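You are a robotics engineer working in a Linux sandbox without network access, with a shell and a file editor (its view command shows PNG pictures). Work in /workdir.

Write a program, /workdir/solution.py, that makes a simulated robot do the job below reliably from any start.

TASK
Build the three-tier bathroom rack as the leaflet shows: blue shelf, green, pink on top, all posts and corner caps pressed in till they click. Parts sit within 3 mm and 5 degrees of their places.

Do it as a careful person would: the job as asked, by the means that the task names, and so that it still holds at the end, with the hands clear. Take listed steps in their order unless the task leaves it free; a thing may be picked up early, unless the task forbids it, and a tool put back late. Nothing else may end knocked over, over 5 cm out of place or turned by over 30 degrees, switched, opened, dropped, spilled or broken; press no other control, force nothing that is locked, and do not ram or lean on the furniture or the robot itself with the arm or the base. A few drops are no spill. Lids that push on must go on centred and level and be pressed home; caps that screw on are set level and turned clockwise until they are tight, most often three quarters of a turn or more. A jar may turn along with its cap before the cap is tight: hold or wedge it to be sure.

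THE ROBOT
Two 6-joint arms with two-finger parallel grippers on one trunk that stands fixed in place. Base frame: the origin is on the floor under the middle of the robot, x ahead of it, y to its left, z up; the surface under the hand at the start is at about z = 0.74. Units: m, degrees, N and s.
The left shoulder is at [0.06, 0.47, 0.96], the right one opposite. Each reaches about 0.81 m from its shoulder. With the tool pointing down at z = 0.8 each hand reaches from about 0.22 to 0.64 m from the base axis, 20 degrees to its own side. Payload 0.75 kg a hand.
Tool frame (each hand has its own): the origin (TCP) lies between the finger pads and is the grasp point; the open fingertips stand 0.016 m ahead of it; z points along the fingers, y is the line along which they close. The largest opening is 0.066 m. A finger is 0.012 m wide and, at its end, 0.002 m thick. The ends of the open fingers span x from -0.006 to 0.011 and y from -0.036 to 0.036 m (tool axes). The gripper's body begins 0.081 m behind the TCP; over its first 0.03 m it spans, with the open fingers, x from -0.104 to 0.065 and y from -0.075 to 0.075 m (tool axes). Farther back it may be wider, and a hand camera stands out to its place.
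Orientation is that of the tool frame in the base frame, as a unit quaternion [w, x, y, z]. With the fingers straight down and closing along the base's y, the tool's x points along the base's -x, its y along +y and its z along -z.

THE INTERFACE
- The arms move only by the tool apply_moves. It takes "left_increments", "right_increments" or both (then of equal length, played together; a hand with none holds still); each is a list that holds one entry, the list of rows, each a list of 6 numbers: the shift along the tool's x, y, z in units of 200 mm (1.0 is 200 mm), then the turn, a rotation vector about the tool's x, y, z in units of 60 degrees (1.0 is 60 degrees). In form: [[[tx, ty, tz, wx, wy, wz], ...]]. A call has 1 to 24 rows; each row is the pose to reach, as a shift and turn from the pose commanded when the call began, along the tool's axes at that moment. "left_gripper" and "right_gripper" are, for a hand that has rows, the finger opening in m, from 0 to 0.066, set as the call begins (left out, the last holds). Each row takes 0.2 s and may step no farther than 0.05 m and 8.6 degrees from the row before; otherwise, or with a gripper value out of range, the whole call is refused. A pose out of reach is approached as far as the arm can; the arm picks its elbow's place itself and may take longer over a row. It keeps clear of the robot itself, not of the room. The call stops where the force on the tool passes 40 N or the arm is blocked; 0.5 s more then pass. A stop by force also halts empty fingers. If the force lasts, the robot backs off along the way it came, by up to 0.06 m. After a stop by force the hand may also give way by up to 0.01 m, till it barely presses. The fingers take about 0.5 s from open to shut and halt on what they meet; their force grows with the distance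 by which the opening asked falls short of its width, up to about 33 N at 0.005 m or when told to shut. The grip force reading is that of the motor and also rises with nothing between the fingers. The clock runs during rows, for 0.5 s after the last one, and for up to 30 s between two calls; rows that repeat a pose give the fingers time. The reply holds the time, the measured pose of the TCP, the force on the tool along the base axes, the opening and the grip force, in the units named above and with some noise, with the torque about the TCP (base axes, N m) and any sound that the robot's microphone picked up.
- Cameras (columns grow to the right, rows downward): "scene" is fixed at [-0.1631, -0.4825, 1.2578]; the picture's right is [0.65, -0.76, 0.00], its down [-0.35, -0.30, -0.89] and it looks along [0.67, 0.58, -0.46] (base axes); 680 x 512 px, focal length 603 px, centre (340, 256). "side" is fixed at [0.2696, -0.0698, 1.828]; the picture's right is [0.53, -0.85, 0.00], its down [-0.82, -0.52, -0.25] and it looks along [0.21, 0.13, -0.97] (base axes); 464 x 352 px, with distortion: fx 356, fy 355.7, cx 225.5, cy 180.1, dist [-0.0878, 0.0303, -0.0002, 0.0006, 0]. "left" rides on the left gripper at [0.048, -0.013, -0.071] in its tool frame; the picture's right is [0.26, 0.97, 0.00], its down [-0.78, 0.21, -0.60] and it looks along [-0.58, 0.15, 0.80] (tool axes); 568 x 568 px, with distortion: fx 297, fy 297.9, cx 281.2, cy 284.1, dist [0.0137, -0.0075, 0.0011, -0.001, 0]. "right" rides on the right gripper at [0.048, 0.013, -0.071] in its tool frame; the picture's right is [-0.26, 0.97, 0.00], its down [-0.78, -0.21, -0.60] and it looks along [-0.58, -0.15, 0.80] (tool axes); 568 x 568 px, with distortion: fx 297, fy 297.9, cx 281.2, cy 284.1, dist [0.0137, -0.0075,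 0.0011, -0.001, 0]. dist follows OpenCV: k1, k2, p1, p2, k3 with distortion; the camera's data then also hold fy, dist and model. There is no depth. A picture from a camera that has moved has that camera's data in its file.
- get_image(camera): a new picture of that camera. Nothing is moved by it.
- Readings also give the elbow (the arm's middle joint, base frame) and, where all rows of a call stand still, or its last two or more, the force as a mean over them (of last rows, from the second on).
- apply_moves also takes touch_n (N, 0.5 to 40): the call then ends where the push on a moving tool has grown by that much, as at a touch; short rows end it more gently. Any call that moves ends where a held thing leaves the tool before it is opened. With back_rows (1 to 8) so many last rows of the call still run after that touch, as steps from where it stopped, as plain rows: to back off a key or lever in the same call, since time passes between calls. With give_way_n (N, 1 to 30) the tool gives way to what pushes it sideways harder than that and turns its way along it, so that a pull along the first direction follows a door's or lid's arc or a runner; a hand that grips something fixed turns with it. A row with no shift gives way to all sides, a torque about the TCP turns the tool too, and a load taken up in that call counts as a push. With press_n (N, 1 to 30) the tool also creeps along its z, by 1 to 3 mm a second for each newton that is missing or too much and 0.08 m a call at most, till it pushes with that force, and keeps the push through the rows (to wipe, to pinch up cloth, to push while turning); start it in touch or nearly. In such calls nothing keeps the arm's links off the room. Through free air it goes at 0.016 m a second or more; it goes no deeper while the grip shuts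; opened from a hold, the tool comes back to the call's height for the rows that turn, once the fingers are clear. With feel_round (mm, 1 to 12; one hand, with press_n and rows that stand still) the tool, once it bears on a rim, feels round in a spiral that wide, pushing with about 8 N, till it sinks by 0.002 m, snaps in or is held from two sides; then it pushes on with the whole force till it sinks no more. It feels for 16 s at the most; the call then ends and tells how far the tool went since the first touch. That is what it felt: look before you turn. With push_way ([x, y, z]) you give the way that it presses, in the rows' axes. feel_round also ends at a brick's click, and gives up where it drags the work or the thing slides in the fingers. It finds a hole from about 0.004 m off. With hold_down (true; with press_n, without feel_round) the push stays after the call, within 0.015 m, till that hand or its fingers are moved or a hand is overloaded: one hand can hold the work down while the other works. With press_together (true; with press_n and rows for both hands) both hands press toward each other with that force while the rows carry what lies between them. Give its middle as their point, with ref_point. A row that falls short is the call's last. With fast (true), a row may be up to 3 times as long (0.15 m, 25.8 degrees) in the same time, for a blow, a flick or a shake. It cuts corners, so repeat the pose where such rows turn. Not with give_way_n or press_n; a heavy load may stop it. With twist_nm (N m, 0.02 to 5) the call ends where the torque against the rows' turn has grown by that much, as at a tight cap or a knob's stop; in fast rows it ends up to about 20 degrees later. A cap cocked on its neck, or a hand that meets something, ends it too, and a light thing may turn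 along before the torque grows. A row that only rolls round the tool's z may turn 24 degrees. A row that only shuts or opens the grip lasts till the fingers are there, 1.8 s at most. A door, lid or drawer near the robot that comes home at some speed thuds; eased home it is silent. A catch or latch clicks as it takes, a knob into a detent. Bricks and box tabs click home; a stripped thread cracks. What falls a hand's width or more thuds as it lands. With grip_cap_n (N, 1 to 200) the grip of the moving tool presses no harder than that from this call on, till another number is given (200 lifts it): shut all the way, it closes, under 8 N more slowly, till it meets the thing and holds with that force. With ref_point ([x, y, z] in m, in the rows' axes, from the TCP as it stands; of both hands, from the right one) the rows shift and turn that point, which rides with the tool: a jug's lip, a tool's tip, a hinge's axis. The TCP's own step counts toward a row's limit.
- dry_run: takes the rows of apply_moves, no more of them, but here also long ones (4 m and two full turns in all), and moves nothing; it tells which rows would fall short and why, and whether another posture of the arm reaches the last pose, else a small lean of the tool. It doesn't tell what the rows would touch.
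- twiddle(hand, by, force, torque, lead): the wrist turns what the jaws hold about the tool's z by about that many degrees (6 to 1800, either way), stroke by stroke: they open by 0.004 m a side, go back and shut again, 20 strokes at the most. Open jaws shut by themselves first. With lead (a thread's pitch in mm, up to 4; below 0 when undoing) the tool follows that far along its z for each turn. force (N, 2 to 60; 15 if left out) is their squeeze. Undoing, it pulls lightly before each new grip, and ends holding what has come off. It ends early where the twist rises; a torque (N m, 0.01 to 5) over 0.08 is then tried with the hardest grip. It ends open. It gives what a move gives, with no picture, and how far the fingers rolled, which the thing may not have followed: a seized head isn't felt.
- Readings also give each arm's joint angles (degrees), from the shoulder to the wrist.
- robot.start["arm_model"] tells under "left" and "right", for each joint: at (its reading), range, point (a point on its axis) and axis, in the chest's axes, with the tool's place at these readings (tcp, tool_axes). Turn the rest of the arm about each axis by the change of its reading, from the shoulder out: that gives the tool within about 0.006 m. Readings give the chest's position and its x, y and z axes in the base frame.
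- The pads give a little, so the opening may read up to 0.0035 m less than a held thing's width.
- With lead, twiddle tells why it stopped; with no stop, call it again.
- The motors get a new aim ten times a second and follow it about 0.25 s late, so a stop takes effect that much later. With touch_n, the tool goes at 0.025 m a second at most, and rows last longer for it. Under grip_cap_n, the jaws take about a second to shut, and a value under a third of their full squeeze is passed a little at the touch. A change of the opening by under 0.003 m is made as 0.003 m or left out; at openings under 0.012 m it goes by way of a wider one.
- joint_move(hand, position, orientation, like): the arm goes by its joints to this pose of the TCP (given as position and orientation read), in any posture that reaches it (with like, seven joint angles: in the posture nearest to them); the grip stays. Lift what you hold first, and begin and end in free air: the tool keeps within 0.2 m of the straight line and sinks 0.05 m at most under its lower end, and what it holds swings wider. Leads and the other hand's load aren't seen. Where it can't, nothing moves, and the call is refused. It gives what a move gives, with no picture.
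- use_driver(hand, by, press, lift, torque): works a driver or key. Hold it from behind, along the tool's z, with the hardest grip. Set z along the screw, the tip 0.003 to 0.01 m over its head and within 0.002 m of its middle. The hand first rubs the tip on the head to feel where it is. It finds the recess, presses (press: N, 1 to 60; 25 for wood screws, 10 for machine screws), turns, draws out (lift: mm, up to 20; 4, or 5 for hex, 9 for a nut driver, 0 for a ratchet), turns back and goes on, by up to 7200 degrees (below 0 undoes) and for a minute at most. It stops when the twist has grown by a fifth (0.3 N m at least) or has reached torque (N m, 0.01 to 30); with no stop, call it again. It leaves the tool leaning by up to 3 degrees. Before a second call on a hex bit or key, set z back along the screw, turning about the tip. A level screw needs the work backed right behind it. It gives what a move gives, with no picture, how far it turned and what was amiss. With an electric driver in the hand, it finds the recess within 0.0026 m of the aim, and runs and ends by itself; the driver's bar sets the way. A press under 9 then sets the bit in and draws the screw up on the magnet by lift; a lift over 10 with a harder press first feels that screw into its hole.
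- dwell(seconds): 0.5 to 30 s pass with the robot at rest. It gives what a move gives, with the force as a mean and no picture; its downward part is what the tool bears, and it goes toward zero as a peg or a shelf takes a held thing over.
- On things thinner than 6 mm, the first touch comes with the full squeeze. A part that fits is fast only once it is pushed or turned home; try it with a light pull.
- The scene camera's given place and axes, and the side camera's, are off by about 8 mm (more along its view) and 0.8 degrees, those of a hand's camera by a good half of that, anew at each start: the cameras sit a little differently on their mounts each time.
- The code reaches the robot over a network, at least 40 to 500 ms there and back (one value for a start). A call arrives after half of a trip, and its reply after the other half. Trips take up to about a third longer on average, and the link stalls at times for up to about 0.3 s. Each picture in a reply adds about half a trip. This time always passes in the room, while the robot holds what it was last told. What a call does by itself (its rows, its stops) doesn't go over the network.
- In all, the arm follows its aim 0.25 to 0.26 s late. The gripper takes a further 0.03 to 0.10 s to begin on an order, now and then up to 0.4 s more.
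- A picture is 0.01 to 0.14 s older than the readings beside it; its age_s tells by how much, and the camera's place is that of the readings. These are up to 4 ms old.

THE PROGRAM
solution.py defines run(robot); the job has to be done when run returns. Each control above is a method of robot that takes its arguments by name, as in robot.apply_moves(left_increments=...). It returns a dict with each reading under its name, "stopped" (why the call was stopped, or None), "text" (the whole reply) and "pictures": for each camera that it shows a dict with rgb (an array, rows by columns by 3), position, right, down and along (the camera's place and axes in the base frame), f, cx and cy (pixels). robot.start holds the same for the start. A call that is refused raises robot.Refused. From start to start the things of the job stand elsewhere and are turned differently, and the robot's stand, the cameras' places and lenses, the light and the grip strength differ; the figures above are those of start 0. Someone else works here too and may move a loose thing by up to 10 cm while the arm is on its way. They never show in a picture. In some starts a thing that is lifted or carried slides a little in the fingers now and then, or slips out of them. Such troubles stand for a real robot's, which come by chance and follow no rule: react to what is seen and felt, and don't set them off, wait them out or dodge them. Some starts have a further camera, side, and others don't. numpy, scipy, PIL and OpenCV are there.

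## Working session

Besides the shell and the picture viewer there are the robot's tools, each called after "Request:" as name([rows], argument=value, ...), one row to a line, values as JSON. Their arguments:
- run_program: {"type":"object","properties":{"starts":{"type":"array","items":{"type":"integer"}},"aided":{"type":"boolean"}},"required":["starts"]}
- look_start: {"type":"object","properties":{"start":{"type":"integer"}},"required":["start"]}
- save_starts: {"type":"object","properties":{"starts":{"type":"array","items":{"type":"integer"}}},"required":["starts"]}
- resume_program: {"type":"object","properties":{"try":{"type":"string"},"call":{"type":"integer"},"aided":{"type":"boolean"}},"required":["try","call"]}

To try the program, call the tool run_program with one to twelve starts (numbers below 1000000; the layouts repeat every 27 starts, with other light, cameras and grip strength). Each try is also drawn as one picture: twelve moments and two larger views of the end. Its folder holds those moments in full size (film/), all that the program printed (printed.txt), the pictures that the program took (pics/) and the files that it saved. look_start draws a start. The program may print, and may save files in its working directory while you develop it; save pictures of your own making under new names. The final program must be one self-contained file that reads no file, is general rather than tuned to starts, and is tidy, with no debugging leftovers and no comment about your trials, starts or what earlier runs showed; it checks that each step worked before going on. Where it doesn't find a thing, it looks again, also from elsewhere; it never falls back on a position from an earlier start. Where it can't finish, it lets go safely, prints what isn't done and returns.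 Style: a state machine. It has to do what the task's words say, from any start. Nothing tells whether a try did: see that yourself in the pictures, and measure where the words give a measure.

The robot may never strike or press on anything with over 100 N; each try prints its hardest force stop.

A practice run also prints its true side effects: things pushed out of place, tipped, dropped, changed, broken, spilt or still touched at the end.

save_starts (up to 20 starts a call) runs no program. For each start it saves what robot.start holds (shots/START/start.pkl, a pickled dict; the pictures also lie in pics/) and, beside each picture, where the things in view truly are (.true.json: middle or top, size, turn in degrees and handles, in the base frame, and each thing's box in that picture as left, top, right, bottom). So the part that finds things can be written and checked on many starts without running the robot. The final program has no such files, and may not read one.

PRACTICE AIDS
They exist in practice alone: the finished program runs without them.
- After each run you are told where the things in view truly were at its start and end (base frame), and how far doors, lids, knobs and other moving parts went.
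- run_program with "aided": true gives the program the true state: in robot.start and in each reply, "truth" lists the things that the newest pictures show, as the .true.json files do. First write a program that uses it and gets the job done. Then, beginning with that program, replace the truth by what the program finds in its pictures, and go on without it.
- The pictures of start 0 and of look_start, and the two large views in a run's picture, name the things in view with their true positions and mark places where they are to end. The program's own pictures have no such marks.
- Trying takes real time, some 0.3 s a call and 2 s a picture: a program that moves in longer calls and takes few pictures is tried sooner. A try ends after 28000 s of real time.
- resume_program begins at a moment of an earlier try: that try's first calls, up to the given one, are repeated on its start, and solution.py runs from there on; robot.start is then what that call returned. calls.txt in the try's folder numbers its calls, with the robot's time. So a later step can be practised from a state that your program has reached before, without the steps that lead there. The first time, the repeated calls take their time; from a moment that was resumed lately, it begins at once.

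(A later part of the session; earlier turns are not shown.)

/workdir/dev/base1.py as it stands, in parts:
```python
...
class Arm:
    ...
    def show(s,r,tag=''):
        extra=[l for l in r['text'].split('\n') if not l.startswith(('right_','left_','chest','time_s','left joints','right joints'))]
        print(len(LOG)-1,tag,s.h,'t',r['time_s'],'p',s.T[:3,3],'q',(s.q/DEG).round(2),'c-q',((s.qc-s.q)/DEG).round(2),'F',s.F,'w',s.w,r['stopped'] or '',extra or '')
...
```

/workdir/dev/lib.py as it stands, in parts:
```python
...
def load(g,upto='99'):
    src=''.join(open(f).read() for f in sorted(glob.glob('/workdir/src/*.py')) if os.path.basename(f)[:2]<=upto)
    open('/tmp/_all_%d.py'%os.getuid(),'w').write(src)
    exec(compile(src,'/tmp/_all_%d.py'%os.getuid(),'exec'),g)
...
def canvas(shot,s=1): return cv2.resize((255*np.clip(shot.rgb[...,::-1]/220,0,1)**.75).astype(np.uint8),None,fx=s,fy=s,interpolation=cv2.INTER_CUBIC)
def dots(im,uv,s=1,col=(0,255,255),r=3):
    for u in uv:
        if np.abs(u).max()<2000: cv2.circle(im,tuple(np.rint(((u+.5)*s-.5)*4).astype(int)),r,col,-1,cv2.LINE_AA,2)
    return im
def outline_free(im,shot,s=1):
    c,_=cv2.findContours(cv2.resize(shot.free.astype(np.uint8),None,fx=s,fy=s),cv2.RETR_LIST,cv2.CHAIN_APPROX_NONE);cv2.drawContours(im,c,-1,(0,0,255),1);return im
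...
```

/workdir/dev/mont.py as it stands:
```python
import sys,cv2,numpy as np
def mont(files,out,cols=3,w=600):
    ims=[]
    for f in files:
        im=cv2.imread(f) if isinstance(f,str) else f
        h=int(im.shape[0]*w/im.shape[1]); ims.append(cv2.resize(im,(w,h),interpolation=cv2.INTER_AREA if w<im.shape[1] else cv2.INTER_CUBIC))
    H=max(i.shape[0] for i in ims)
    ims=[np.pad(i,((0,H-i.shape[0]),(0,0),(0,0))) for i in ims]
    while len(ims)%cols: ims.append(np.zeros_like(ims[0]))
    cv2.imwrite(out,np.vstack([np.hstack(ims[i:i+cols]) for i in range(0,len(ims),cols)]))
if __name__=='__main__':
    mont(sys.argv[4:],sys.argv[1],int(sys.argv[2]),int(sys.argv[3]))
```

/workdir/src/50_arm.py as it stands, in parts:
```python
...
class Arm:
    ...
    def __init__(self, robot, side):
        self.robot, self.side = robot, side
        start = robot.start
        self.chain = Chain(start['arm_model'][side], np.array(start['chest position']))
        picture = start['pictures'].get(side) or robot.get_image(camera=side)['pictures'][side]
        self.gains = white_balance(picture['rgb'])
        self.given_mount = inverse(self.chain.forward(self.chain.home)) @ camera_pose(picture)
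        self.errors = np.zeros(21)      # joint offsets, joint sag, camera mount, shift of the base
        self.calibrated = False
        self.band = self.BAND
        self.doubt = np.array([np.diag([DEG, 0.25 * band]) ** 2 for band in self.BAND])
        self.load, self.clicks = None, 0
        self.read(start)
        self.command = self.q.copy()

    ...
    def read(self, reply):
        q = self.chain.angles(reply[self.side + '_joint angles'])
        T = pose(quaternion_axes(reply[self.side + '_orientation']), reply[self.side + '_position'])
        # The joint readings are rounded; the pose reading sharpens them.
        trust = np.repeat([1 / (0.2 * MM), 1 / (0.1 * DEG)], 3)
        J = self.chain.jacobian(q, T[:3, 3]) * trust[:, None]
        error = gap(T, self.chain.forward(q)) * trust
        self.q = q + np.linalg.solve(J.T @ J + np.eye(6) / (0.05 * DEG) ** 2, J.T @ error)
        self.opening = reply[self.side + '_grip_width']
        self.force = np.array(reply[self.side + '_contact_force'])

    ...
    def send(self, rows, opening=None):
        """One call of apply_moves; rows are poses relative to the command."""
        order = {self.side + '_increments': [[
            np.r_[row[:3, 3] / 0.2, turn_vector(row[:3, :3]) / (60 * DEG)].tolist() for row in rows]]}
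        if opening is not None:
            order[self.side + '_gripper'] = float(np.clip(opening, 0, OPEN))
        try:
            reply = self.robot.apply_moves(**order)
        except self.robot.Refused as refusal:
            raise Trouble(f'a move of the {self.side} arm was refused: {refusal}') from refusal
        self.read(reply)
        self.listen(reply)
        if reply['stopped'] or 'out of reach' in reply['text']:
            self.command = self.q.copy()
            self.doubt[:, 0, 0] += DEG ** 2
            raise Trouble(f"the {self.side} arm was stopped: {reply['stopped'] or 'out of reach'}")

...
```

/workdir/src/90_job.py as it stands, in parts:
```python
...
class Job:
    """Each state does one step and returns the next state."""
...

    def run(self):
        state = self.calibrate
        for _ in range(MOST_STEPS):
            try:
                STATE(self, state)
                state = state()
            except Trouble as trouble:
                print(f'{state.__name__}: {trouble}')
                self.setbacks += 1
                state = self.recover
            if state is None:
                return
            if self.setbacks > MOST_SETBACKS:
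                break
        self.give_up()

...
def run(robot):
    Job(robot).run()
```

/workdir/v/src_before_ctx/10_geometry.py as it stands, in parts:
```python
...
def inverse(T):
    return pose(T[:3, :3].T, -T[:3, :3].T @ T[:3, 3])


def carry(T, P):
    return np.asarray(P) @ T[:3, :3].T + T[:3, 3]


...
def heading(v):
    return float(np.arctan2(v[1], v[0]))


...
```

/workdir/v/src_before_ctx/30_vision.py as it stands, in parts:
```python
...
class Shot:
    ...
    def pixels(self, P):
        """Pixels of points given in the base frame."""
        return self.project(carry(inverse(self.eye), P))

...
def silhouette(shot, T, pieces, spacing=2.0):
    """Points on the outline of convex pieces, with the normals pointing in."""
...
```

View /workdir/v/b.png

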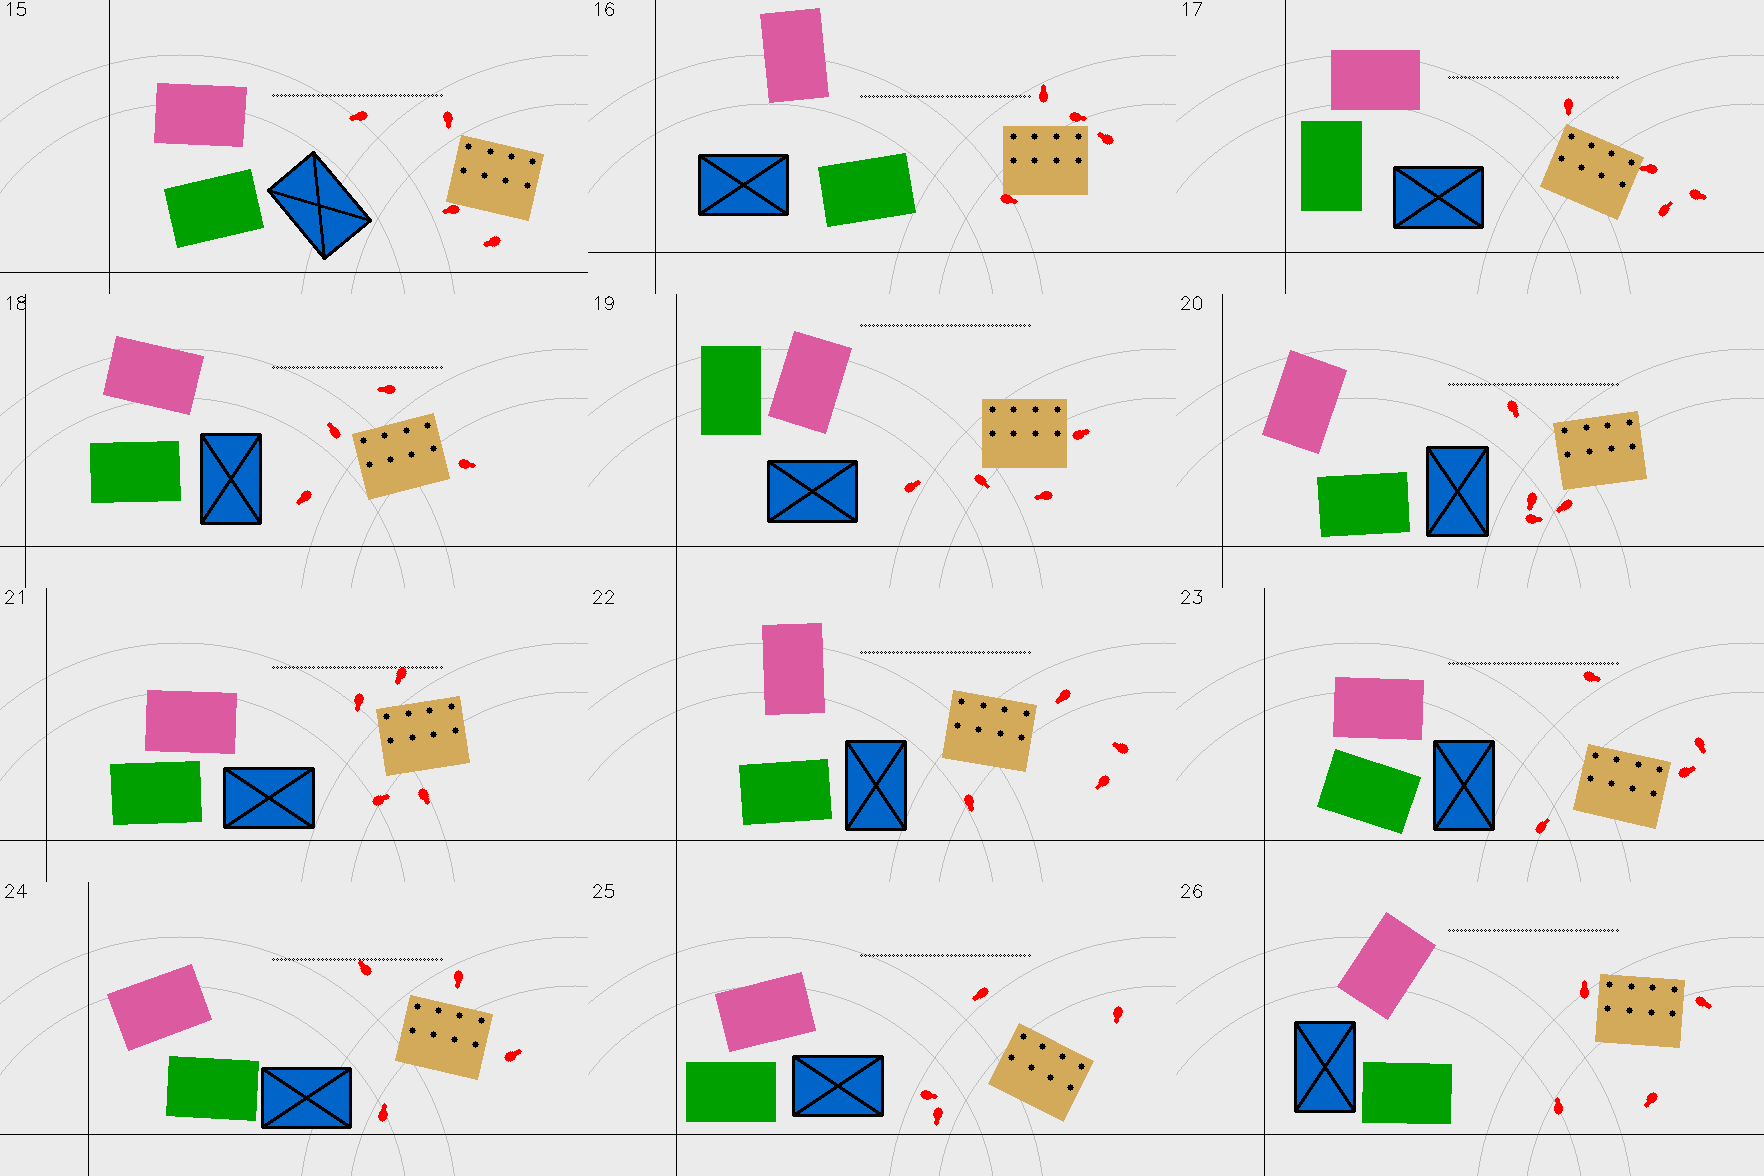

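```bash
cd /workdir && cat > dev/exp.py <<'EOF'
from lib import *
import lib,traceback
FH=[None];SPY=[None];CNT=[0]
def LOG_(*a):
    if FH[0] is None:FH[0]=open('log.txt','a')
    print(*a,file=FH[0],flush=True)
def loud(*a):
    LOG_('!!',*a);print(f'[{SPY[0].n} {SPY[0].t:.0f}s]',*a)
class Spy:
    """logs every call"""
    def __init__(s,robot): s.r=robot;s.start=robot.start;s.Refused=robot.Refused;s.n=0;s.t=0;s.truth=robot.start.get('truth');s.calls=open('moves.txt','a');SPY[0]=s
    def __getattr__(s,k):
        f=getattr(s.r,k)
        def g(**a):
            r=f(**a);s.n+=1
            if r.get('truth'):s.truth=r['truth']
            s.t=r.get('time_s',s.t)
            if k!='get_image' and 'time_s' in r:
                h='right' if 'right_increments' in a or a.get('hand')=='right' else 'left'
                extra=[l for l in r['text'].split('\n') if not l.startswith(('right_','left_','chest','time_s','left joints','right joints','truth'))]
                line=('   #',s.n,h[0],'t',r['time_s'],'rows',len(a.get(h+'_increments',[[]])[0]),'p',np.array(r[h+'_position'])*1000,'F',r[h+'_contact_force'],'w',r[h+'_grip_width'],r[h+'_grip_force'],{x:y for x,y in a.items() if 'incr' not in x} or '',extra or '')
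                print(*line,file=s.calls,flush=True)
                if extra:LOG_(*line)
            return r
        return g
def pr(T): return f'{T[:3,3]*1000} z{T[:3,2].round(3)} yaw {heading(T[:3,0])/DEG:.2f}'
def pack(s): return dict(rgb=np.float16(s.rgb),eye=s.eye,tool=s.tool,focal=s.focal,centre=s.centre,dist=s.dist,free=np.packbits(s.free),side=s.arm.side,opening=s.opening,q=s.q)
def DEBUG(tag,shot,what,found,expected):
    CNT[0]+=1;g=gap(found.pose,expected)/np.repeat([MM,DEG],3);R=shot.tool[:3,:3]
    LOG_(f'  [{CNT[0]} #{SPY[0].n}] {tag} {shot.arm.side[0]} {getattr(what,"name",what)} share {found.share:.2f} hits {found.hits:.0f} moved(tool) {R.T@g[:3]} {R.T@g[3:]} in tool {(inverse(shot.tool)@found.pose)[:3,3]/MM}')
    def uv(T):
        if isinstance(what,str):return shot.pixels(carry(T,SHELF_EDGES[0]))
        return shot.pixels(carry(T,silhouette(shot,inverse(shot.eye)@T,what.pieces,3)[0]))
    im=canvas(shot,2);dots(im,uv(expected),2,(0,0,255),2);dots(im,uv(found.pose),2,(0,255,255),3);outline_free(im,shot,2)
    cv2.putText(im,f'{CNT[0]} {tag}',(10,40),0,1.2,(255,255,255),2);cv2.imwrite(f'd{CNT[0]:03d}_{tag}.jpg',im,[1,80])
    pickle.dump(dict(pack(shot),tag=tag,what=getattr(what,'name',what),found=found.pose,expected=expected),open(f'd{CNT[0]:03d}.pkl','wb'))
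def SHOTS_(shots):
    pickle.dump([pack(s) for s in shots],open(f'shots_{SPY[0].n}.pkl','wb'));LOG_('  shots',SPY[0].n,len(shots))
class _P(pickle.Pickler):
    def persistent_id(s,o):
        if isinstance(o,(Spy,Fake)):return 'robot'
        if o is POST:return 'POST'
        if o is CAP:return 'CAP'
        if isinstance(o,Shot):return 'shot'
def STATE(job,state):
    s=SPY[0];sc=job.scene
    LOG_(f'== {state.__name__} #{s.n} t {s.t:.0f} tiers {sc.tiers} seated {len(sc.seated)} clicked {len(sc.clicked)} loose {len(sc.pins)}')
    if state.__name__!='calibrate':_P(open(f'ck_{s.n}.pkl','wb')).dump((job,state.__name__))
def restore(robot,f):
    class U(pickle.Unpickler):
        def persistent_load(s,k):return {'robot':robot,'POST':POST,'CAP':CAP,'shot':None}[k]
    job,name=U(open(f,'rb')).load();job.eyes.first_shots=[];return job,name
def hooks():
    lib.LOG_,lib.DEBUG,lib.SHOTS_,lib.STATE,lib.print=LOG_,DEBUG,SHOTS_,STATE,loud
def dev_run(robot,run=None,call=None,state=None):
    hooks();robot=Spy(robot);t=time.process_time()
    if run is None: job=Job(robot);name='calibrate'
    else:
        job,name=restore(robot,glob.glob(f'/workdir/runs/{run}/ck_{call}.pkl')[0]);robot.n=call
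        job.left.read(robot.start);job.right.read(robot.start)
    try:job.run(getattr(job,state or name))
    except Exception:
        LOG_(traceback.format_exc());print(traceback.format_exc()[-900:])
    loud('end: setbacks',job.setbacks,'detours',job.detours,'cpu',round(time.process_time()-t))
EOF
python - <<'EOF'
s=open('/workdir/src/90_job.py').read()
s=s.replace('''    def run(self):
        state = self.calibrate
''','''    def run(self, state):
''').replace("    Job(robot).run()","    job = Job(robot)\n    job.run(job.calibrate)")
open('/workdir/src/90_job.py','w').write(s)
EOF
cat > solution.py <<'EOF'
import sys;sys.path.insert(0,'/workdir/dev')
from exp import *
def run(robot): dev_run(robot)
EOF
cp solution.py dev/dev_solution.py; df -h /workdir | tail -1; du -sh runs; python -c "
import sys;sys.path.insert(0,'dev');import exp"
```

```text
/dev/vda        252G  3.0G   79G   4% /
1.4G	runs
```

Request:
run_program(starts=[5,0], aided=true)

```text
start 5: the program ran to its end; ended at 2639 s after 1239 calls; force stops 0; side effects: none; picture: runs/026_start5/film.png
truly, at the start (base frame, m): blue shelf middle [0.392, 0.234, 0.761], turned 122.0 degrees; green shelf middle [0.605, 0.294, 0.757], turned 97.0 degrees; pink shelf middle [0.494, 0.596, 0.757], turned -34.0 degrees; rack post middle [0.494, -0.029, 0.795], turned 95.0 degrees; rack post middle [0.498, -0.081, 0.795], turned 95.0 degrees; rack post middle [0.503, -0.133, 0.795], turned 95.0 degrees; rack post middle [0.507, -0.185, 0.795], turned 95.0 degrees; rack post middle [0.436, -0.034, 0.795], turned 95.0 degrees; rack post middle [0.44, -0.086, 0.795], turned 95.0 degrees; rack post middle [0.445, -0.137, 0.795], turned 95.0 degrees; rack post middle [0.449,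 -0.189, 0.795], turned 95.0 degrees; corner cap middle [0.289, 0.068, 0.751], turned 176.0 degrees; corner cap middle [0.583, -0.112, 0.751], turned -3.0 degrees; corner cap middle [0.545, -0.258, 0.751], turned 152.0 degrees; corner cap middle [0.396, 0.04, 0.751], turned 60.0 degrees; post stand middle [0.443, -0.112, 0.751], turned -85.0 degrees
truly, at the end (base frame, m): blue shelf middle [0.392, 0.233, 0.761], turned 122.0 degrees; green shelf middle [0.392, 0.233, 0.865], turned 122.0 degrees; pink shelf middle [0.392, 0.234, 0.965], turned -58.0 degrees; rack post middle [0.392, 0.344, 0.915], turned -2.0 degrees; rack post middle [0.492, 0.185, 0.915], turned 44.0 degrees; rack post middle [0.492, 0.185, 0.815], turned -108.0 degrees; rack post middle [0.292, 0.281, 0.815], turned -18.0 degrees; rack post middle [0.393, 0.122, 0.915], turned -152.0 degrees; rack post middle [0.292, 0.281, 0.915], turned -1.0 degrees; rack post middle [0.392, 0.344, 0.815], turned 123.0 degrees; rack post middle [0.393, 0.122, 0.815], turned -16.0 degrees; corner cap middle [0.392, 0.123, 0.984], turned 46.0 degrees; corner cap middle [0.307, -0.267, 0.751], turned -103.0 degrees; corner cap middle [0.292, 0.282, 0.984], turned 14.0 degrees; corner cap middle [0.492, 0.186, 0.984], turned -41.0 degrees; short divider middle [0.485, -0.545, 0.783], turned -90.0 degrees
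[261 537s] add_shelf: the rack is not where it was
[328 684s] add_shelf: the rack is not where it was
[388 816s] add_shelf: the rack is not where it was
[765 1535s] fetch_pin: the cap is not seen in the right hand
[808 1630s] pass_pin: no way to pass the part from hand to hand
[851 1732s] pass_pin: no way to pass the part from hand to hand
[892 1820s] pass_pin: no way to pass the part from hand to hand
[933 1912s] pass_pin: no way to pass the part from hand to hand
[975 2019s] pass_pin: no way to pass the part from hand to hand
[1016 2115s] pass_pin: no way to pass the part from hand to hand
[1059 2215s] pass_pin: no way to pass the part from hand to hand
[1103 2323s] pass_pin: no way to pass the part from hand to hand
[1145 2423s] pass_pin: no way to pass the part from hand to hand
[1186 2518s] pass_pin: no way to pass the part from hand to hand
[1229 2614s] pass_pin: no way to pass the part from hand to hand
[1239 2639s] Not finished: 3 of 3 shelves are in place, and 11 of 12 posts and caps are pressed in.
[1239 2639s] end: setbacks 15 detours 0 cpu 199

start 0: the program ran to its end; ended at 3069 s after 1320 calls; force stops 0; side effects: none; picture: runs/026_start0/film.png
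truly, at the start (base frame, m): blue shelf middle [0.467, 0.086, 0.761], turned 83.0 degrees; green shelf middle [0.36, 0.454, 0.757], turned 83.0 degrees; pink shelf middle [0.581, 0.376, 0.757], turned 18.0 degrees; rack post middle [0.635, -0.145, 0.795], turned 78.0 degrees; rack post middle [0.624, -0.195, 0.795], turned 78.0 degrees; rack post middle [0.613, -0.246, 0.795], turned 78.0 degrees; rack post middle [0.602, -0.297, 0.795], turned 78.0 degrees; rack post middle [0.578, -0.132, 0.795], turned 78.0 degrees; rack post middle [0.567, -0.183, 0.795], turned 78.0 degrees; rack post middle [0.557, -0.234, 0.795], turned 78.0 degrees; rack post middle [0.546, -0.285, 0.795], turned 78.0 degrees; corner cap middle [0.318, -0.087, 0.751], turned 20.0 degrees; corner cap middle [0.318, -0.228, 0.751], turned 35.0 degrees; corner cap middle [0.355, -0.281, 0.751], turned 67.0 degrees; corner cap middle [0.314, 0.001, 0.751], turned -29.0 degrees; post stand middle [0.562, -0.209, 0.751], turned -102.0 degrees
truly, at the end (base frame, m): blue shelf middle [0.348, 0.2, 0.761], turned 90.0 degrees; green shelf middle [0.348, 0.199, 0.865], turned 90.0 degrees; pink shelf middle [0.583, 0.355, 0.757], turned 15.0 degrees; rack post middle [0.407, 0.293, 0.915], turned 73.0 degrees; rack post middle [0.406, 0.105, 0.915], turned 13.0 degrees; rack post middle [0.407, 0.293, 0.815], turned 13.0 degrees; rack post middle [0.289, 0.294, 0.815], turned 26.0 degrees; rack post middle [0.288, 0.106, 0.915], turned -168.0 degrees; rack post middle [0.289, 0.294, 0.915], turned -18.0 degrees; rack post middle [0.407, 0.105, 0.815], turned -63.0 degrees; rack post middle [0.289, 0.106, 0.815], turned -123.0 degrees; corner cap middle [0.318, -0.087, 0.751], turned 20.0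 degrees; corner cap middle [0.318, -0.228, 0.751], turned 35.0 degrees; corner cap middle [0.355, -0.281, 0.751], turned 67.0 degrees; corner cap middle [0.314, 0.001, 0.751], turned -29.0 degrees; short divider middle [0.485, -0.645, 0.783], turned -90.0 degrees
[455 986s] add_shelf: the rack is not where it was
[522 1159s] add_shelf: the rack is not where it was
[579 1290s] add_shelf: the rack is not where it was
[640 1441s] add_shelf: the rack is not where it was
[701 1582s] add_shelf: the rack is not where it was
[762 1728s] add_shelf: the rack is not where it was
[824 1868s] add_shelf: the rack is not where it was
[884 2009s] add_shelf: the rack is not where it was
[945 2162s] add_shelf: the rack is not where it was
[1008 2314s] add_shelf: the rack is not where it was
[1071 2462s] add_shelf: the rack is not where it was
[1133 2609s] add_shelf: the rack is not where it was
[1193 2753s] add_shelf: the rack is not where it was
[1252 2904s] add_shelf: the rack is not where it was
[1311 3044s] add_shelf: the rack is not where it was
[1320 3069s] Not finished: 2 of 3 shelves are in place, and 8 of 12 posts and caps are pressed in.
[1320 3069s] end: setbacks 15 detours 0 cpu 162
```

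```bash
cd /workdir/runs/026_start5 && grep -v "standing\|lying\|stand score" log.txt | cut -c1-210 | sed -n 1,135p
```

```text
== calibrate #0 t 0 tiers 1 seated 0 clicked 0 loose 0
left 11 0.399150348665009 [  0.03  -0.44   0.39  -1.77  -0.78  -3.38   0.     0.36  -0.16   0.09  -0.2   -0.   -12.51   0.91  13.01   0.25   0.31  -0.06   0.    -0.     0.13]
right 11 0.39002810469592664 [-0.33  0.05 -0.23  1.89 -0.6   2.32  0.   -0.29 -0.33  0.38 -0.63  0.    6.23  0.54 -4.16 -0.35 -0.06  0.09  0.04 -1.58  0.16]
== survey #70 t 170 tiers 1 seated 0 clicked 0 loose 0
  shots 106 16
== choose_site #106 t 243 tiers 1 seated 0 clicked 0 loose 12
== decide #106 t 243 tiers 1 seated 0 clicked 0 loose 12
== fetch_pin #106 t 243 tiers 1 seated 0 clicked 0 loose 12
  [1 #108] pick r post share 0.98 hits 109 moved(tool) [-1.39  1.03 -2.1 ] [-0.34 -0.81  0.01] in tool [  3.41   4.73 112.51]
  shut on post 16.3 of 18.0 [-0.06  0.35 -1.13]
  [2 #115] gauge r post share 0.95 hits 113 moved(tool) [ 0.31  0.65 -0.04] [-0.34  0.15 -0.01] in tool [ 3.56  0.8  61.09]
== pass_pin #115 t 262 tiers 1 seated 0 clicked 0 loose 11
  handover [ 27.09  54.41  70.09 125.79  99.78  13.24] [ 0.5  -0.08  1.04] [-41.94  37.13  48.12 -35.17  54.29 -75.03]
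  [3 #120] take l post share 0.95 hits 115 moved(tool) [-0.99  1.13 -1.44] [-0.19  0.04  0.  ] in tool [ 12.97  -6.09 109.25]
  shut on post 16.6 of 18.0 [ 0.11  0.96 -0.21]
== pass_pin #126 t 288 tiers 1 seated 0 clicked 0 loose 11
== seat_pin #126 t 288 tiers 1 seated 0 clicked 0 loose 11
  [4 #128] gauge l post share 0.91 hits 127 moved(tool) [-0.31 -0.33  1.21] [ 0.14 -0.19  0.02] in tool [ 1.71 -0.12 60.61]
  [5 #128] tier l blue share 0.75 hits 203 moved(tool) [ 0.22 -0.23 -0.16] [-0.01  0.21  0.01] in tool [ 67.68 -80.29 104.2 ]
  above [ 0.26  0.49 17.66] [ 0.31  0.15 -0.07] [ 4.3 -2.7 -4.6]
  feel_in 0.006 [-0.7  -0.07  6.89] [ 0.9 -1.9  4.7]
  feel_in 0 [-0.28 -0.14  2.29] [-1.3  0.9 11.6]
    press 6.0 F [ 0.6 -0.5 16. ] sunk 0.2 tip [ 0.16 -0.1  -0.18] 0
   # 135 l t 302.3 rows 3 p [292.  285.5 843.1] F [5.0, -1.8, 20.5] w 0.0166 33.0  ['heard: snap']
    press 11.0 F [ 5.  -1.8 20.5] sunk 1.2 tip [ 0.11  0.28 -1.18] 1
== decide #138 t 307 tiers 1 seated 1 clicked 1 loose 11
== fetch_pin #138 t 307 tiers 1 seated 1 clicked 1 loose 11
  [6 #141] pick r post share 0.99 hits 112 moved(tool) [ 0.3   0.11 -1.72] [ 0.33 -0.38  0.  ] in tool [  4.13   1.33 111.94]
  shut on post 16.6 of 18.0 [ 0.49  0.4  -0.26]
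  [7 #147] gauge r post share 0.96 hits 116 moved(tool) [0.8  0.08 0.26] [ 0.91 -0.29  0.02] in tool [ 3.41 -0.11 60.51]
== pass_pin #147 t 324 tiers 1 seated 1 clicked 1 loose 10
  handover [ 44.08  46.56  95.24 146.74 106.21  51.37] [ 0.38 -0.03  1.03] [ -45.82   19.35   71.7   -31.69   59.82 -103.15]
  [8 #152] take l post share 0.86 hits 103 moved(tool) [-0.18  0.41 -3.3 ] [-0.61 -0.18  0.01] in tool [  3.04   1.6  110.98]
  shut on post 16.6 of 18.0 [ 0.07  1.58 -1.7 ]
== pass_pin #158 t 350 tiers 1 seated 1 clicked 1 loose 10
== seat_pin #158 t 350 tiers 1 seated 1 clicked 1 loose 10
  [9 #161] gauge l post share 0.72 hits 97 moved(tool) [-0.6   0.22  2.12] [-0.88 -0.3  -0.02] in tool [-0.12  1.03 62.28]
  [10 #161] tier l blue share 0.76 hits 253 moved(tool) [ 0.11 -0.11 -0.88] [0.32 0.22 0.03] in tool [ 77.94  82.98 100.99]
  above [-0.24 -0.1  16.89] [ 0.09  0.1  -0.11] [ 0.9 -2.9  4.2]
  feel_in 0.006 [ 0.18 -0.31  4.92] [ 1.4 -1.9  3.3]
  feel_in 0 [ 1.24 -1.03  1.55] [ 2.2 -1.4 11.5]
    press 6.0 F [ 1.9 -1.8 16.2] sunk 0.1 tip [-0.1   0.02 -0.07] 0
   # 167 l t 367.2 rows 3 p [394.2 123.5 845.1] F [5.6, -6.2, 21.9] w 0.0166 33.1  ['heard: snap']
    press 10.8 F [ 5.6 -6.2 21.9] sunk 1.0 tip [-0.48  0.61 -1.02] 1
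== decide #170 t 372 tiers 1 seated 2 clicked 2 loose 10
== fetch_pin #170 t 372 tiers 1 seated 2 clicked 2 loose 10
  [11 #173] pick r post share 0.98 hits 109 moved(tool) [-0.16 -1.28 -2.44] [ 0.09 -0.87 -0.  ] in tool [  2.77  -0.6  111.27]
  shut on post 16.3 of 18.0 [-1.01 -1.32 -2.66]
  [12 #181] gauge r post share 0.93 hits 111 moved(tool) [-0.12  2.1   0.67] [ 0.03  0.44 -0.03] in tool [ 2.61  0.11 63.33]
== pass_pin #181 t 392 tiers 1 seated 2 clicked 2 loose 9
  handover [ 26.97  53.92  71.39 126.19  99.93  12.63] [ 0.5  -0.08  1.04] [-41.94  37.13  48.12 -35.17  54.29 -75.03]
  [13 #187] take l post share 0.95 hits 111 moved(tool) [-1.01  1.05 -1.87] [-0.79  0.13 -0.  ] in tool [  6.3   -0.91 112.51]
  shut on post 16.6 of 18.0 [0.78 0.37 0.92]
== pass_pin #195 t 423 tiers 1 seated 2 clicked 2 loose 9
== seat_pin #195 t 423 tiers 1 seated 2 clicked 2 loose 9
  [14 #197] gauge l post share 0.88 hits 124 moved(tool) [-0.33  0.79  1.3 ] [ 0.35 -0.19 -0.01] in tool [ 2.27 -0.39 60.57]
  [15 #197] tier l blue share 0.79 hits 208 moved(tool) [ 0.26 -0.44 -0.77] [-0.05  0.21 -0.24] in tool [81.87 76.92 98.44]
  above [ 0.4   0.17 18.02] [0.09 0.03 0.03] [11.6 -8.4 -0.9]
  feel_in 0.006 [-0.31  0.53  6.31] [ 3.1 -1.1  3.8]
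  feel_in 0 [0.45 0.28 2.02] [ 1.2 -1.   7.7]
   # 204 l t 436.9 rows 3 p [495.2 187.8 843.9] F [3.9, -3.6, 9.6] w 0.0166 33.2  ['heard: snap']
    press 6.0 F [ 3.9 -3.6  9.6] sunk 0.5 tip [-0.3  -0.04 -0.49] 1
== decide #207 t 441 tiers 1 seated 3 clicked 3 loose 9
== fetch_pin #207 t 441 tiers 1 seated 3 clicked 3 loose 9
  [16 #210] pick r post share 0.99 hits 113 moved(tool) [ 0.87 -0.03 -1.3 ] [ 0.49 -0.35  0.01] in tool [  2.35   2.55 113.47]
  shut on post 16.6 of 18.0 [0.51 0.52 1.85]
  [17 #216] gauge r post share 0.89 hits 107 moved(tool) [0.17 0.33 0.03] [ 0.63 -0.72  0.03] in tool [ 2.66 -0.03 58.18]
== pass_pin #216 t 458 tiers 1 seated 3 clicked 3 loose 8
  handover [ 44.32  46.63  94.82 147.23 106.16  51.24] [ 0.38 -0.02  1.04] [ -45.82   19.35   71.7   -31.69   59.82 -103.15]
  [18 #221] take l post share 0.85 hits 98 moved(tool) [-0.24  0.61 -3.2 ] [-0.51 -0.18  0.  ] in tool [  1.24   1.74 116.04]
  shut on post 16.6 of 18.0 [ 0.45  0.14 -0.01]
== pass_pin #228 t 486 tiers 1 seated 3 clicked 3 loose 8
== seat_pin #228 t 486 tiers 1 seated 3 clicked 3 loose 8
  [19 #230] gauge l post share 0.88 hits 126 moved(tool) [-0.57  0.56  1.88] [-0.    0.39  0.02] in tool [ 2.16  0.14 61.8 ]
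  [20 #230] tier l blue share 0.74 hits 136 moved(tool) [-0.66 -0.07 -0.35] [ 0.14  0.32 -0.11] in tool [106.83   4.2  103.91]
  above [ 0.91  0.25 17.84] [ 0.06  0.21 -0.59] [-6.3  3.7  0.6]
  feel_in 0.006 [ 4.79 -4.83 13.4 ] [ 1.9 -2.9 22.3]
  [21 #241] gauge l post share 0.95 hits 121 moved(tool) [-2.66  0.63 -1.79] [-0.71 -2.96 -0.05] in tool [-0.5   0.77 60.01]
  [22 #241] tier l blue share 0.73 hits 137 moved(tool) [ 0.02 -0.16 -0.3 ] [ 0.11  0.21 -0.01] in tool [112.09   5.18 102.18]
  above [ 0.6   0.07 17.83] [0.27 0.03 0.02] [ 1.7 -1.   5. ]
  feel_in 0.006 [-0.43 -0.38  5.37] [ 1.2 -0.5  4.6]
  feel_in 0 [ 0.91 -1.04  1.86] [ 2.7  0.1 14.7]
   # 246 l t 510.4 rows 3 p [391.1 347.7 841.8] F [2.8, 0.7, 19.4] w 0.0166 33.6  ['heard: snap']
    press 6.0 F [ 2.8  0.7 19.4] sunk 1.0 tip [-0.1   0.38 -0.98] 1
== decide #249 t 515 tiers 1 seated 4 clicked 4 loose 8
== add_shelf #249 t 515 tiers 1 seated 4 clicked 4 loose 8
  [23 #251] shelf l green share 0.75 hits 170 moved(tool) [-0.42 -0.85 -0.54] [-0.13  0.29  0.04] in tool [  3.05 -70.39  43.8 ]
  shut on shelf 2.2 of 3.5 [-0.74  0.49 -0.57]
  [24 #258] held l green share 0.63 hits 49 moved(tool) [-0.31 -0.35  0.33] [-0.61  0.05 -0.47] in tool [  2.06 -68.43  -7.1 ]
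  [25 #261] tier l blue share 0.56 hits 29 moved(tool) [-0.18 -0.11 -0.06] [-0.02  0.01  0.14] in tool [  0.67   0.36 140.22]
!! add_shelf: the rack is not where it was
== recover #261 t 537 tiers 1 seated 4 clicked 4 loose 8
  [26 #265] held l green share 0.61 hits 47 moved(tool) [-0.02 -0.11  0.31] [-0.34 -0.04 -0.04] in tool [  2.04 -68.54  -6.79]
== survey #268 t 555 tiers 1 seated 4 clicked 4 loose 8
  shots 311 18
== choose_site #311 t 651 tiers 1 seated 4 clicked 4 loose 8
== decide #311 t 651 tiers 1 seated 4 clicked 4 loose 8
== add_shelf #311 t 651 tiers 1 seated 4 clicked 4 loose 8
  [27 #313] shelf l green share 0.76 hits 147 moved(tool) [-0.3   0.08 -1.04] [ 0.16  0.15 -0.02] in tool [  6.77 -72.39  34.85]
  [28 #315] shelf l green share 0.77 hits 166 moved(tool) [-0.23  0.18  0.07] [0.01 0.02 0.  ] in tool [  3.65 -70.51  41.49]
  shut on shelf 2.2 of 3.5 [-1.6   0.3   0.26]
  [29 #325] held l green share 0.65 hits 50 moved(tool) [-0.28 -1.19 -0.02] [-0.26 -0.15 -0.47] in tool [  2.13 -68.44  -7.81]
  [30 #328] tier l blue share 0.51 hits 33 moved(tool) [-0.09 -0.23 -0.76] [ 0.23  0.05 -0.05] in tool [ -0.08   0.64 135.67]
!! add_shelf: the rack is not where it was
== recover #328 t 684 tiers 1 seated 4 clicked 4 loose 8
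  [31 #332] held l green share 0.69 hits 63 moved(tool) [-0.19  0.01  6.06] [-0.16  0.22  0.  ] in tool [  1.94 -68.43  -1.75]
== survey #335 t 701 tiers 1 seated 4 clicked 4 loose 8
  shots 375 18
== choose_site #375 t 785 tiers 1 seated 4 clicked 4 loose 8
== decide #375 t 785 tiers 1 seated 4 clicked 4 loose 8
== add_shelf #375 t 785 tiers 1 seated 4 clicked 4 loose 8
  [32 #377] shelf l green share 0.74 hits 175 moved(tool) [-0.11 -0.71 -0.72] [0.01 0.15 0.05] in tool [  4.23 -65.14  39.1 ]
  shut on shelf 2.2 of 3.5 [-2.2   0.77  0.01]
  [33 #385] held l green share 0.63 hits 48 moved(tool) [-0.63 -1.71 -0.09] [-0.18 -0.08 -0.55] in tool [  1.42 -68.41  -7.63]
  [34 #388] tier l blue share 0.53 hits 29 moved(tool) [-0.    0.24 -0.41] [0.08 0.05 0.02] in tool [ -1.24   1.62 138.06]
!! add_shelf: the rack is not where it was
== recover #388 t 816 tiers 1 seated 4 clicked 4 loose 8
  [35 #392] held l green share 0.64 hits 49 moved(tool) [-0.06 -0.04  0.28] [-0.13 -0.04 -0.04] in tool [  1.37 -68.45  -7.35]
== survey #395 t 833 tiers 1 seated 4 clicked 4 loose 8
  shots 438 18
== choose_site #438 t 927 tiers 1 seated 4 clicked 4 loose 8
== decide #438 t 927 tiers 1 seated 4 clicked 4 loose 8
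== add_shelf #438 t 927 tiers 1 seated 4 clicked 4 loose 8
  [36 #440] shelf l green share 0.79 hits 247 moved(tool) [-0.4   0.14 -0.18] [-0.33 -0.07 -0.02] in tool [-2.41 68.83 38.4 ]
  shut on shelf 2.2 of 3.5 [ 0.5  -0.04  0.23]
  [37 #448] held l green share 0.73 hits 63 moved(tool) [ 0.37 -0.5   0.61] [ 0.42  0.22 -0.43] in tool [ 3.2  68.73 -7.7 ]
  [38 #450] tier l blue share 0.83 hits 179 moved(tool) [ 0.1  -0.09 -0.3 ] [-0.28 -0.1   0.02] in tool [ -0.11  -1.83 137.63]
  [39 #452] held l green share 0.65 hits 58 moved(tool) [0.04 0.2  0.47] [-0.   -0.09 -0.12] in tool [ 3.24 68.93 -7.23]
  above [-0.04  0.24 17.67] [ 0.05 -0.07 -0.21] [ 1.6 -1.5  3.1]
  feel_in 0.006 [ 0.51 -0.55  5.6 ] [ 1.2 -0.8  3.2]
  feel_in 0 [ 0.87 -0.49  0.3 ] [ 0.2 -1.2  7.3]
  [40 #456] held l green share 0.69 hits 60 moved(tool) [-0.03 -0.02 -0.17] [ 0.1  -0.06 -0.02] in tool [ 3.21 68.91 -7.41]
  corner heights [0.44 0.53 0.35 0.25]
== decide #458 t 962 tiers 2 seated 4 clicked 4 loose 8
== fetch_pin #458 t 962 tiers 2 seated 4 clicked 4 loose 8
```

View /workdir/runs/026_start5/film.png

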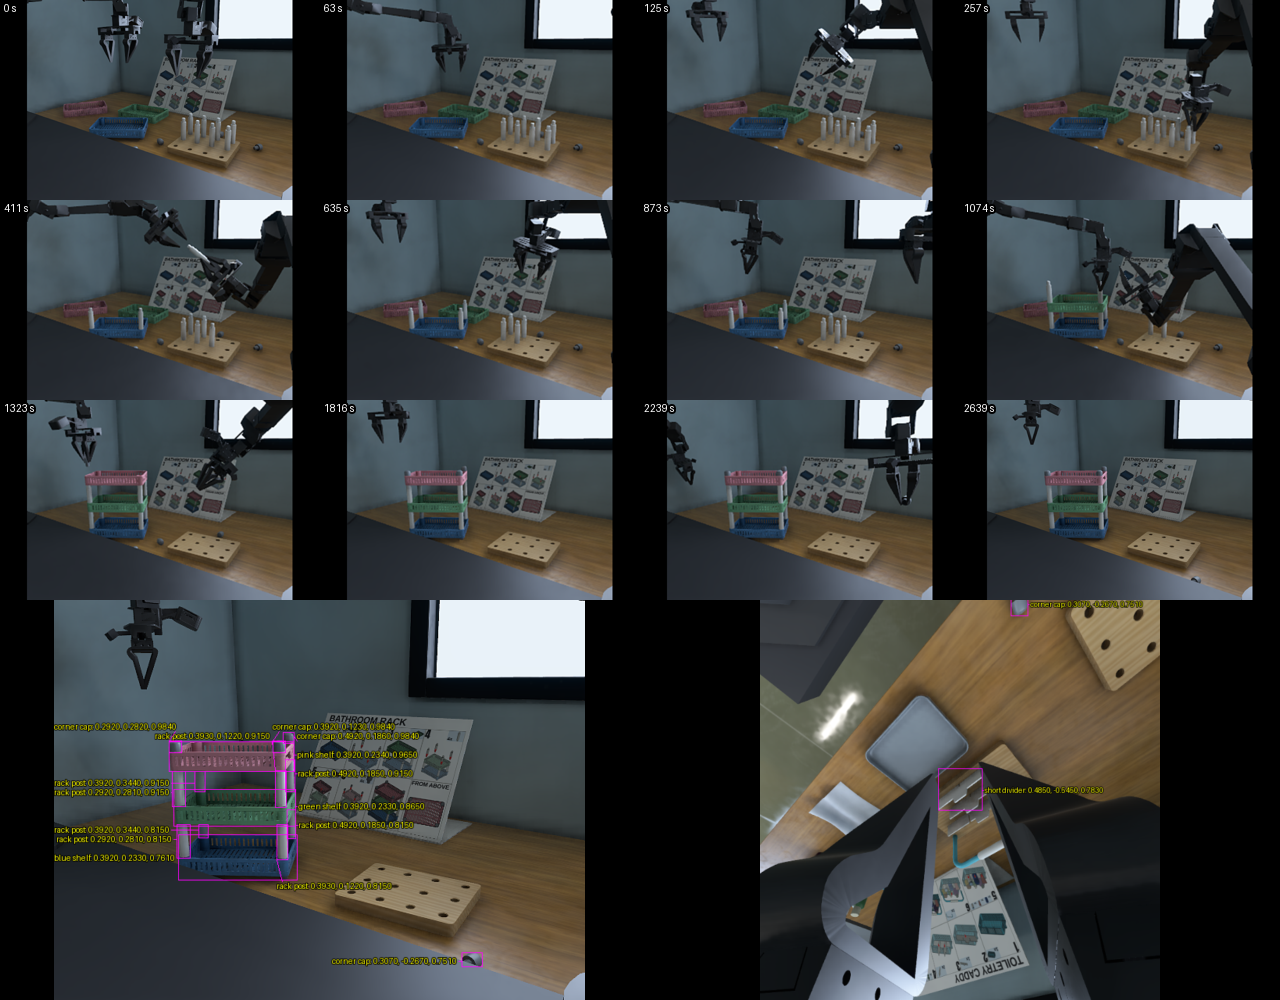

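```bash
cd /workdir/runs/026_start5 && grep -v "standing\|lying\|stand score" log.txt | cut -c1-200 | awk '/== add_shelf/{n++} n>=5' | sed -n 1,105p | grep -v "== decide\|== pass_pin\|== seat_pin"
```

```text
== add_shelf #598 t 1223 tiers 2 seated 8 clicked 8 loose 4
  [61 #600] shelf l pink share 0.81 hits 260 moved(tool) [-0.02 -0.79 -0.31] [-0.07 -0.04 -0.01] in tool [ 0.42 65.28 41.94]
  shut on shelf 2.2 of 3.5 [0.06 0.11 0.78]
  [62 #607] held l pink share 0.76 hits 66 moved(tool) [0.51 0.26 1.24] [ 0.49  0.06 -0.68] in tool [ 3.13 68.85 -7.81]
  [63 #610] tier l green share 0.75 hits 159 moved(tool) [-0.08 -0.44  0.04] [-0.18 -0.01  0.18] in tool [  0.16  -1.28 130.68]
  [64 #612] held l pink share 0.59 hits 52 moved(tool) [ 0.12 -0.12  0.06] [0.31 0.14 0.02] in tool [ 3.25 68.73 -7.74]
  above [ 0.17 -0.24 17.86] [-0.05  0.12 -0.1 ] [-1.   0.7 -6.1]
  feel_in 0.006 [-0.34 -0.76  4.32] [-3.9  3.3 -1.4]
  feel_in 0 [-0.15 -0.73  0.29] [ 3.7 -1.3  9.3]
  [65 #618] held l pink share 0.60 hits 52 moved(tool) [-0.13 -0.05 -0.23] [-0.12  0.16  0.02] in tool [ 3.12 68.68 -7.98]
  corner heights [0.28 0.86 0.77 0.2 ]
== fetch_pin #620 t 1257 tiers 3 seated 8 clicked 8 loose 4
  [66 #623] pick r cap share 0.87 hits 84 moved(tool) [ 1.4  -0.46 -2.56] [-0.   -0.    0.06] in tool [-6.79 -5.45 59.98]
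  shut on cap 10.4 of 12.0 [-1.08 -0.28  1.82]
  [67 #630] gauge r cap share 0.96 hits 25 moved(tool) [-1.22  0.8   0.53] [-0.   -2.07 -0.03] in tool [-7.92  0.06  6.21]
  handover [  33.84   31.92   79.49   45.15   78.04 -115.51] [ 0.38 -0.09  0.94] [-65.35  31.37  75.93  26.15  35.01 153.98]
  [68 #638] take l cap share 0.98 hits 100 moved(tool) [-0.55 -0.3  -0.39] [-0.04  1.45 -0.02] in tool [ 7.32  2.64 64.88]
  shut on cap 20.0 of 22.0 [-0.34  1.51 -0.81]
  [69 #648] gauge l cap share 0.55 hits 47 moved(tool) [ 1.06  0.84 -1.88] [-0.01 -0.07  0.  ] in tool [ 2.3   0.16 16.3 ]
  [70 #648] tier l pink share 0.79 hits 145 moved(tool) [ 0.22  0.17 -0.2 ] [-0.26 -0.2   0.03] in tool [96.62 51.61 66.98]
  above [-0.1   0.7  18.24] [0.27 0.16 0.16] [-0.1  0.2 -5.5]
  feel_in 0.006 [ 0.58 -1.    4.73] [ 0.2 -0.9  4.5]
  feel_in 0 [ 0.54 -1.25  2.64] [ 6.1 -4.3  6.4]
    press 6.0 F [ 6.4 -5.5  9.5] sunk 0.3 tip [-0.33  0.11 -0.28] 0
    press 12.0 F [ 6.8 -5.3 13.5] sunk 0.2 tip [-0.54  0.3  -0.25] 0
   # 657 l t 1334.2 rows 3 p [ 291.7  284.5 1000.3] F [4.5, -3.4, 16.2] w 0.02 32.6  ['heard: snap']
    press 18.0 F [ 4.5 -3.4 16.2] sunk 1.1 tip [-1.15  1.29 -1.09] 1
== fetch_pin #660 t 1339 tiers 3 seated 9 clicked 9 loose 3
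  [71 #662] pick r cap share 0.89 hits 98 moved(tool) [ 1.32 -0.36 -0.47] [-0.02  0.89 -0.17] in tool [12.23  0.68 59.33]
  shut on cap 10.7 of 12.0 [0.95 0.3  0.65]
  [72 #669] gauge r cap share 0.85 hits 96 moved(tool) [0.22 0.79 0.45] [-0.05 -5.3  -0.61] in tool [14.56  0.29  7.02]
  handover [33.5  38.21 69.67 42.89 88.55 67.5 ] [ 0.39 -0.09  0.93] [-65.35  31.37  75.93  26.15  35.01 153.98]
  [73 #675] take l cap share 0.97 hits 95 moved(tool) [-0.21  0.23  1.09] [ 0.22 -2.47  0.02] in tool [ 8.21  0.15 69.57]
  shut on cap 20.0 of 22.0 [-0.47  0.81 -1.33]
  [74 #689] gauge l cap share 0.93 hits 81 moved(tool) [ 1.39  0.28 -2.25] [ 0.1  -1.73 -0.  ] in tool [ 2.75  0.15 16.72]
  [75 #689] tier l pink share 0.63 hits 92 moved(tool) [-0.28  0.17 -1.06] [0.14 0.06 0.03] in tool [ 81.62 -76.87  56.84]
  above [-0.11  0.78 17.69] [ 0.15 -0.11 -0.06] [-6.8  5.7 -3.1]
  feel_in 0.006 [-0.14 -0.16  6.63] [ 2.  -1.8  5.1]
  feel_in 0 [ 0.24 -0.31  2.24] [ 4.4 -3.4 10.7]
   # 697 l t 1401.3 rows 3 p [ 391.7  121.1 1000.1] F [6.1, -6.6, 18.7] w 0.02 33.0  ['heard: snap']
    press 6.0 F [ 6.1 -6.6 18.7] sunk 1.3 tip [-0.04 -0.11 -1.28] 1
== fetch_pin #700 t 1406 tiers 3 seated 10 clicked 10 loose 2
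  [76 #704] pick l cap share 0.92 hits 121 moved(tool) [-1.2  -0.96 -2.16] [ 0.07  1.52 -0.64] in tool [ 8.03 -3.84 63.87]
  shut on cap 20.0 of 22.0 [-0.59  1.53 -2.13]
  [77 #710] gauge l cap share 0.84 hits 112 moved(tool) [-0.52  1.43  0.75] [-0.02 -0.65  0.02] in tool [ 9.24  0.13 11.08]
  handover [-48.42  47.33  46.45 -61.79  35.24 -99.73] [ 0.47 -0.13  1.04] [  30.98   20.71   65.76   18.47   79.3  -162.51]
  [78 #719] take r cap share 0.73 hits 62 moved(tool) [ 0.16 -1.18 -0.68] [ 0.25 -1.28 -0.02] in tool [ 6.02 -8.18 57.68]
  shut on cap 10.4 of 12.0 [ 0.59  0.73 -1.64]
  handover [  44.19   45.28   93.56  146.57  104.03 -142.65] [ 0.38 -0.02  1.05] [ -45.82   19.35   71.7   -31.69   59.82 -103.15]
  [79 #730] take l cap share 0.87 hits 92 moved(tool) [ 0.02 -0.67  0.15] [-0.54  1.16  0.03] in tool [ 9.94 -0.59 63.81]
  shut on cap 20.0 of 22.0 [ 0.68  0.69 -0.66]
  [80 #737] gauge l cap share 0.94 hits 80 moved(tool) [-0.84  0.19 -0.5 ] [ 0.26 -2.84  0.01] in tool [ 0.96 -0.09 17.99]
  [81 #737] tier l pink share 0.69 hits 139 moved(tool) [ 0.07 -0.46 -0.87] [ 0.01 -0.1  -0.11] in tool [80.97 75.8  57.51]
  above [ 0.54 -0.52 14.69] [ 0.31  0.63 -0.09] [-10.9   7.8  -0.3]
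  feel_in 0.006 [ 1.41 -0.14  7.88] [ 19.  -12.1   6.1]
  feel_in 0 [ 0.82 -0.22  3.29] [ 18.7 -10.7   7.5]
    press 6.0 F [14.5 -8.9  6.4] sunk 0.0 tip [-0.01  0.19 -0.  ] 0
    press 12.0 F [10.5 -6.9 10.3] sunk 0.3 tip [-0.15  0.22 -0.33] 0
    press 18.0 F [16.6 -8.1 18.5] sunk 0.6 tip [-0.28  0.26 -0.61] 0
    press 21.0 F [11.3 -6.3 16.6] sunk 0.7 tip [-0.52  0.2  -0.67] 0
    press 25.4 F [-0.5  1.8 13.9] sunk 0.8 tip [-0.93  0.2  -0.79] 0
   # 753 l t 1514.1 rows 3 p [ 494.2  187.  1002. ] F [3.1, -0.7, 19.2] w 0.02 33.1  ['heard: snap']
    press 31.4 F [ 3.1 -0.7 19.2] sunk 1.7 tip [-0.97  0.06 -1.71] 1
== fetch_pin #756 t 1518 tiers 3 seated 11 clicked 11 loose 1
  [82 #759] pick r cap share 0.96 hits 98 moved(tool) [ 0.    0.52 -2.49] [ 0.16  1.02 -0.46] in tool [-5.45 -1.89 55.83]
  shut on cap 10.4 of 12.0 [-0.62 -2.37  0.17]
  [83 #765] gauge r cap share 0.15 hits 6 moved(tool) [-2.98 -0.24 -4.18] [-0.02 -2.2   0.05] in tool [-10.31   2.1    0.96]
!! fetch_pin: the cap is not seen in the right hand
== recover #765 t 1535 tiers 3 seated 11 clicked 11 loose 0
== survey #766 t 1536 tiers 3 seated 11 clicked 11 loose 0
  shots 808 18
== choose_site #808 t 1630 tiers 3 seated 11 clicked 11 loose 0
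!! pass_pin: no way to pass the part from hand to hand
== recover #808 t 1630 tiers 3 seated 11 clicked 11 loose 0
== survey #809 t 1638 tiers 3 seated 11 clicked 11 loose 0
  shots 851 18
== choose_site #851 t 1732 tiers 3 seated 11 clicked 11 loose 0
!! pass_pin: no way to pass the part from hand to hand
== recover #851 t 1732 tiers 3 seated 11 clicked 11 loose 0
== survey #852 t 1740 tiers 3 seated 11 clicked 11 loose 0
  shots 892 18
== choose_site #892 t 1820 tiers 3 seated 11 clicked 11 loose 0
!! pass_pin: no way to pass the part from hand to hand
== recover #892 t 1820 tiers 3 seated 11 clicked 11 loose 0
== survey #893 t 1830 tiers 3 seated 11 clicked 11 loose 0
```

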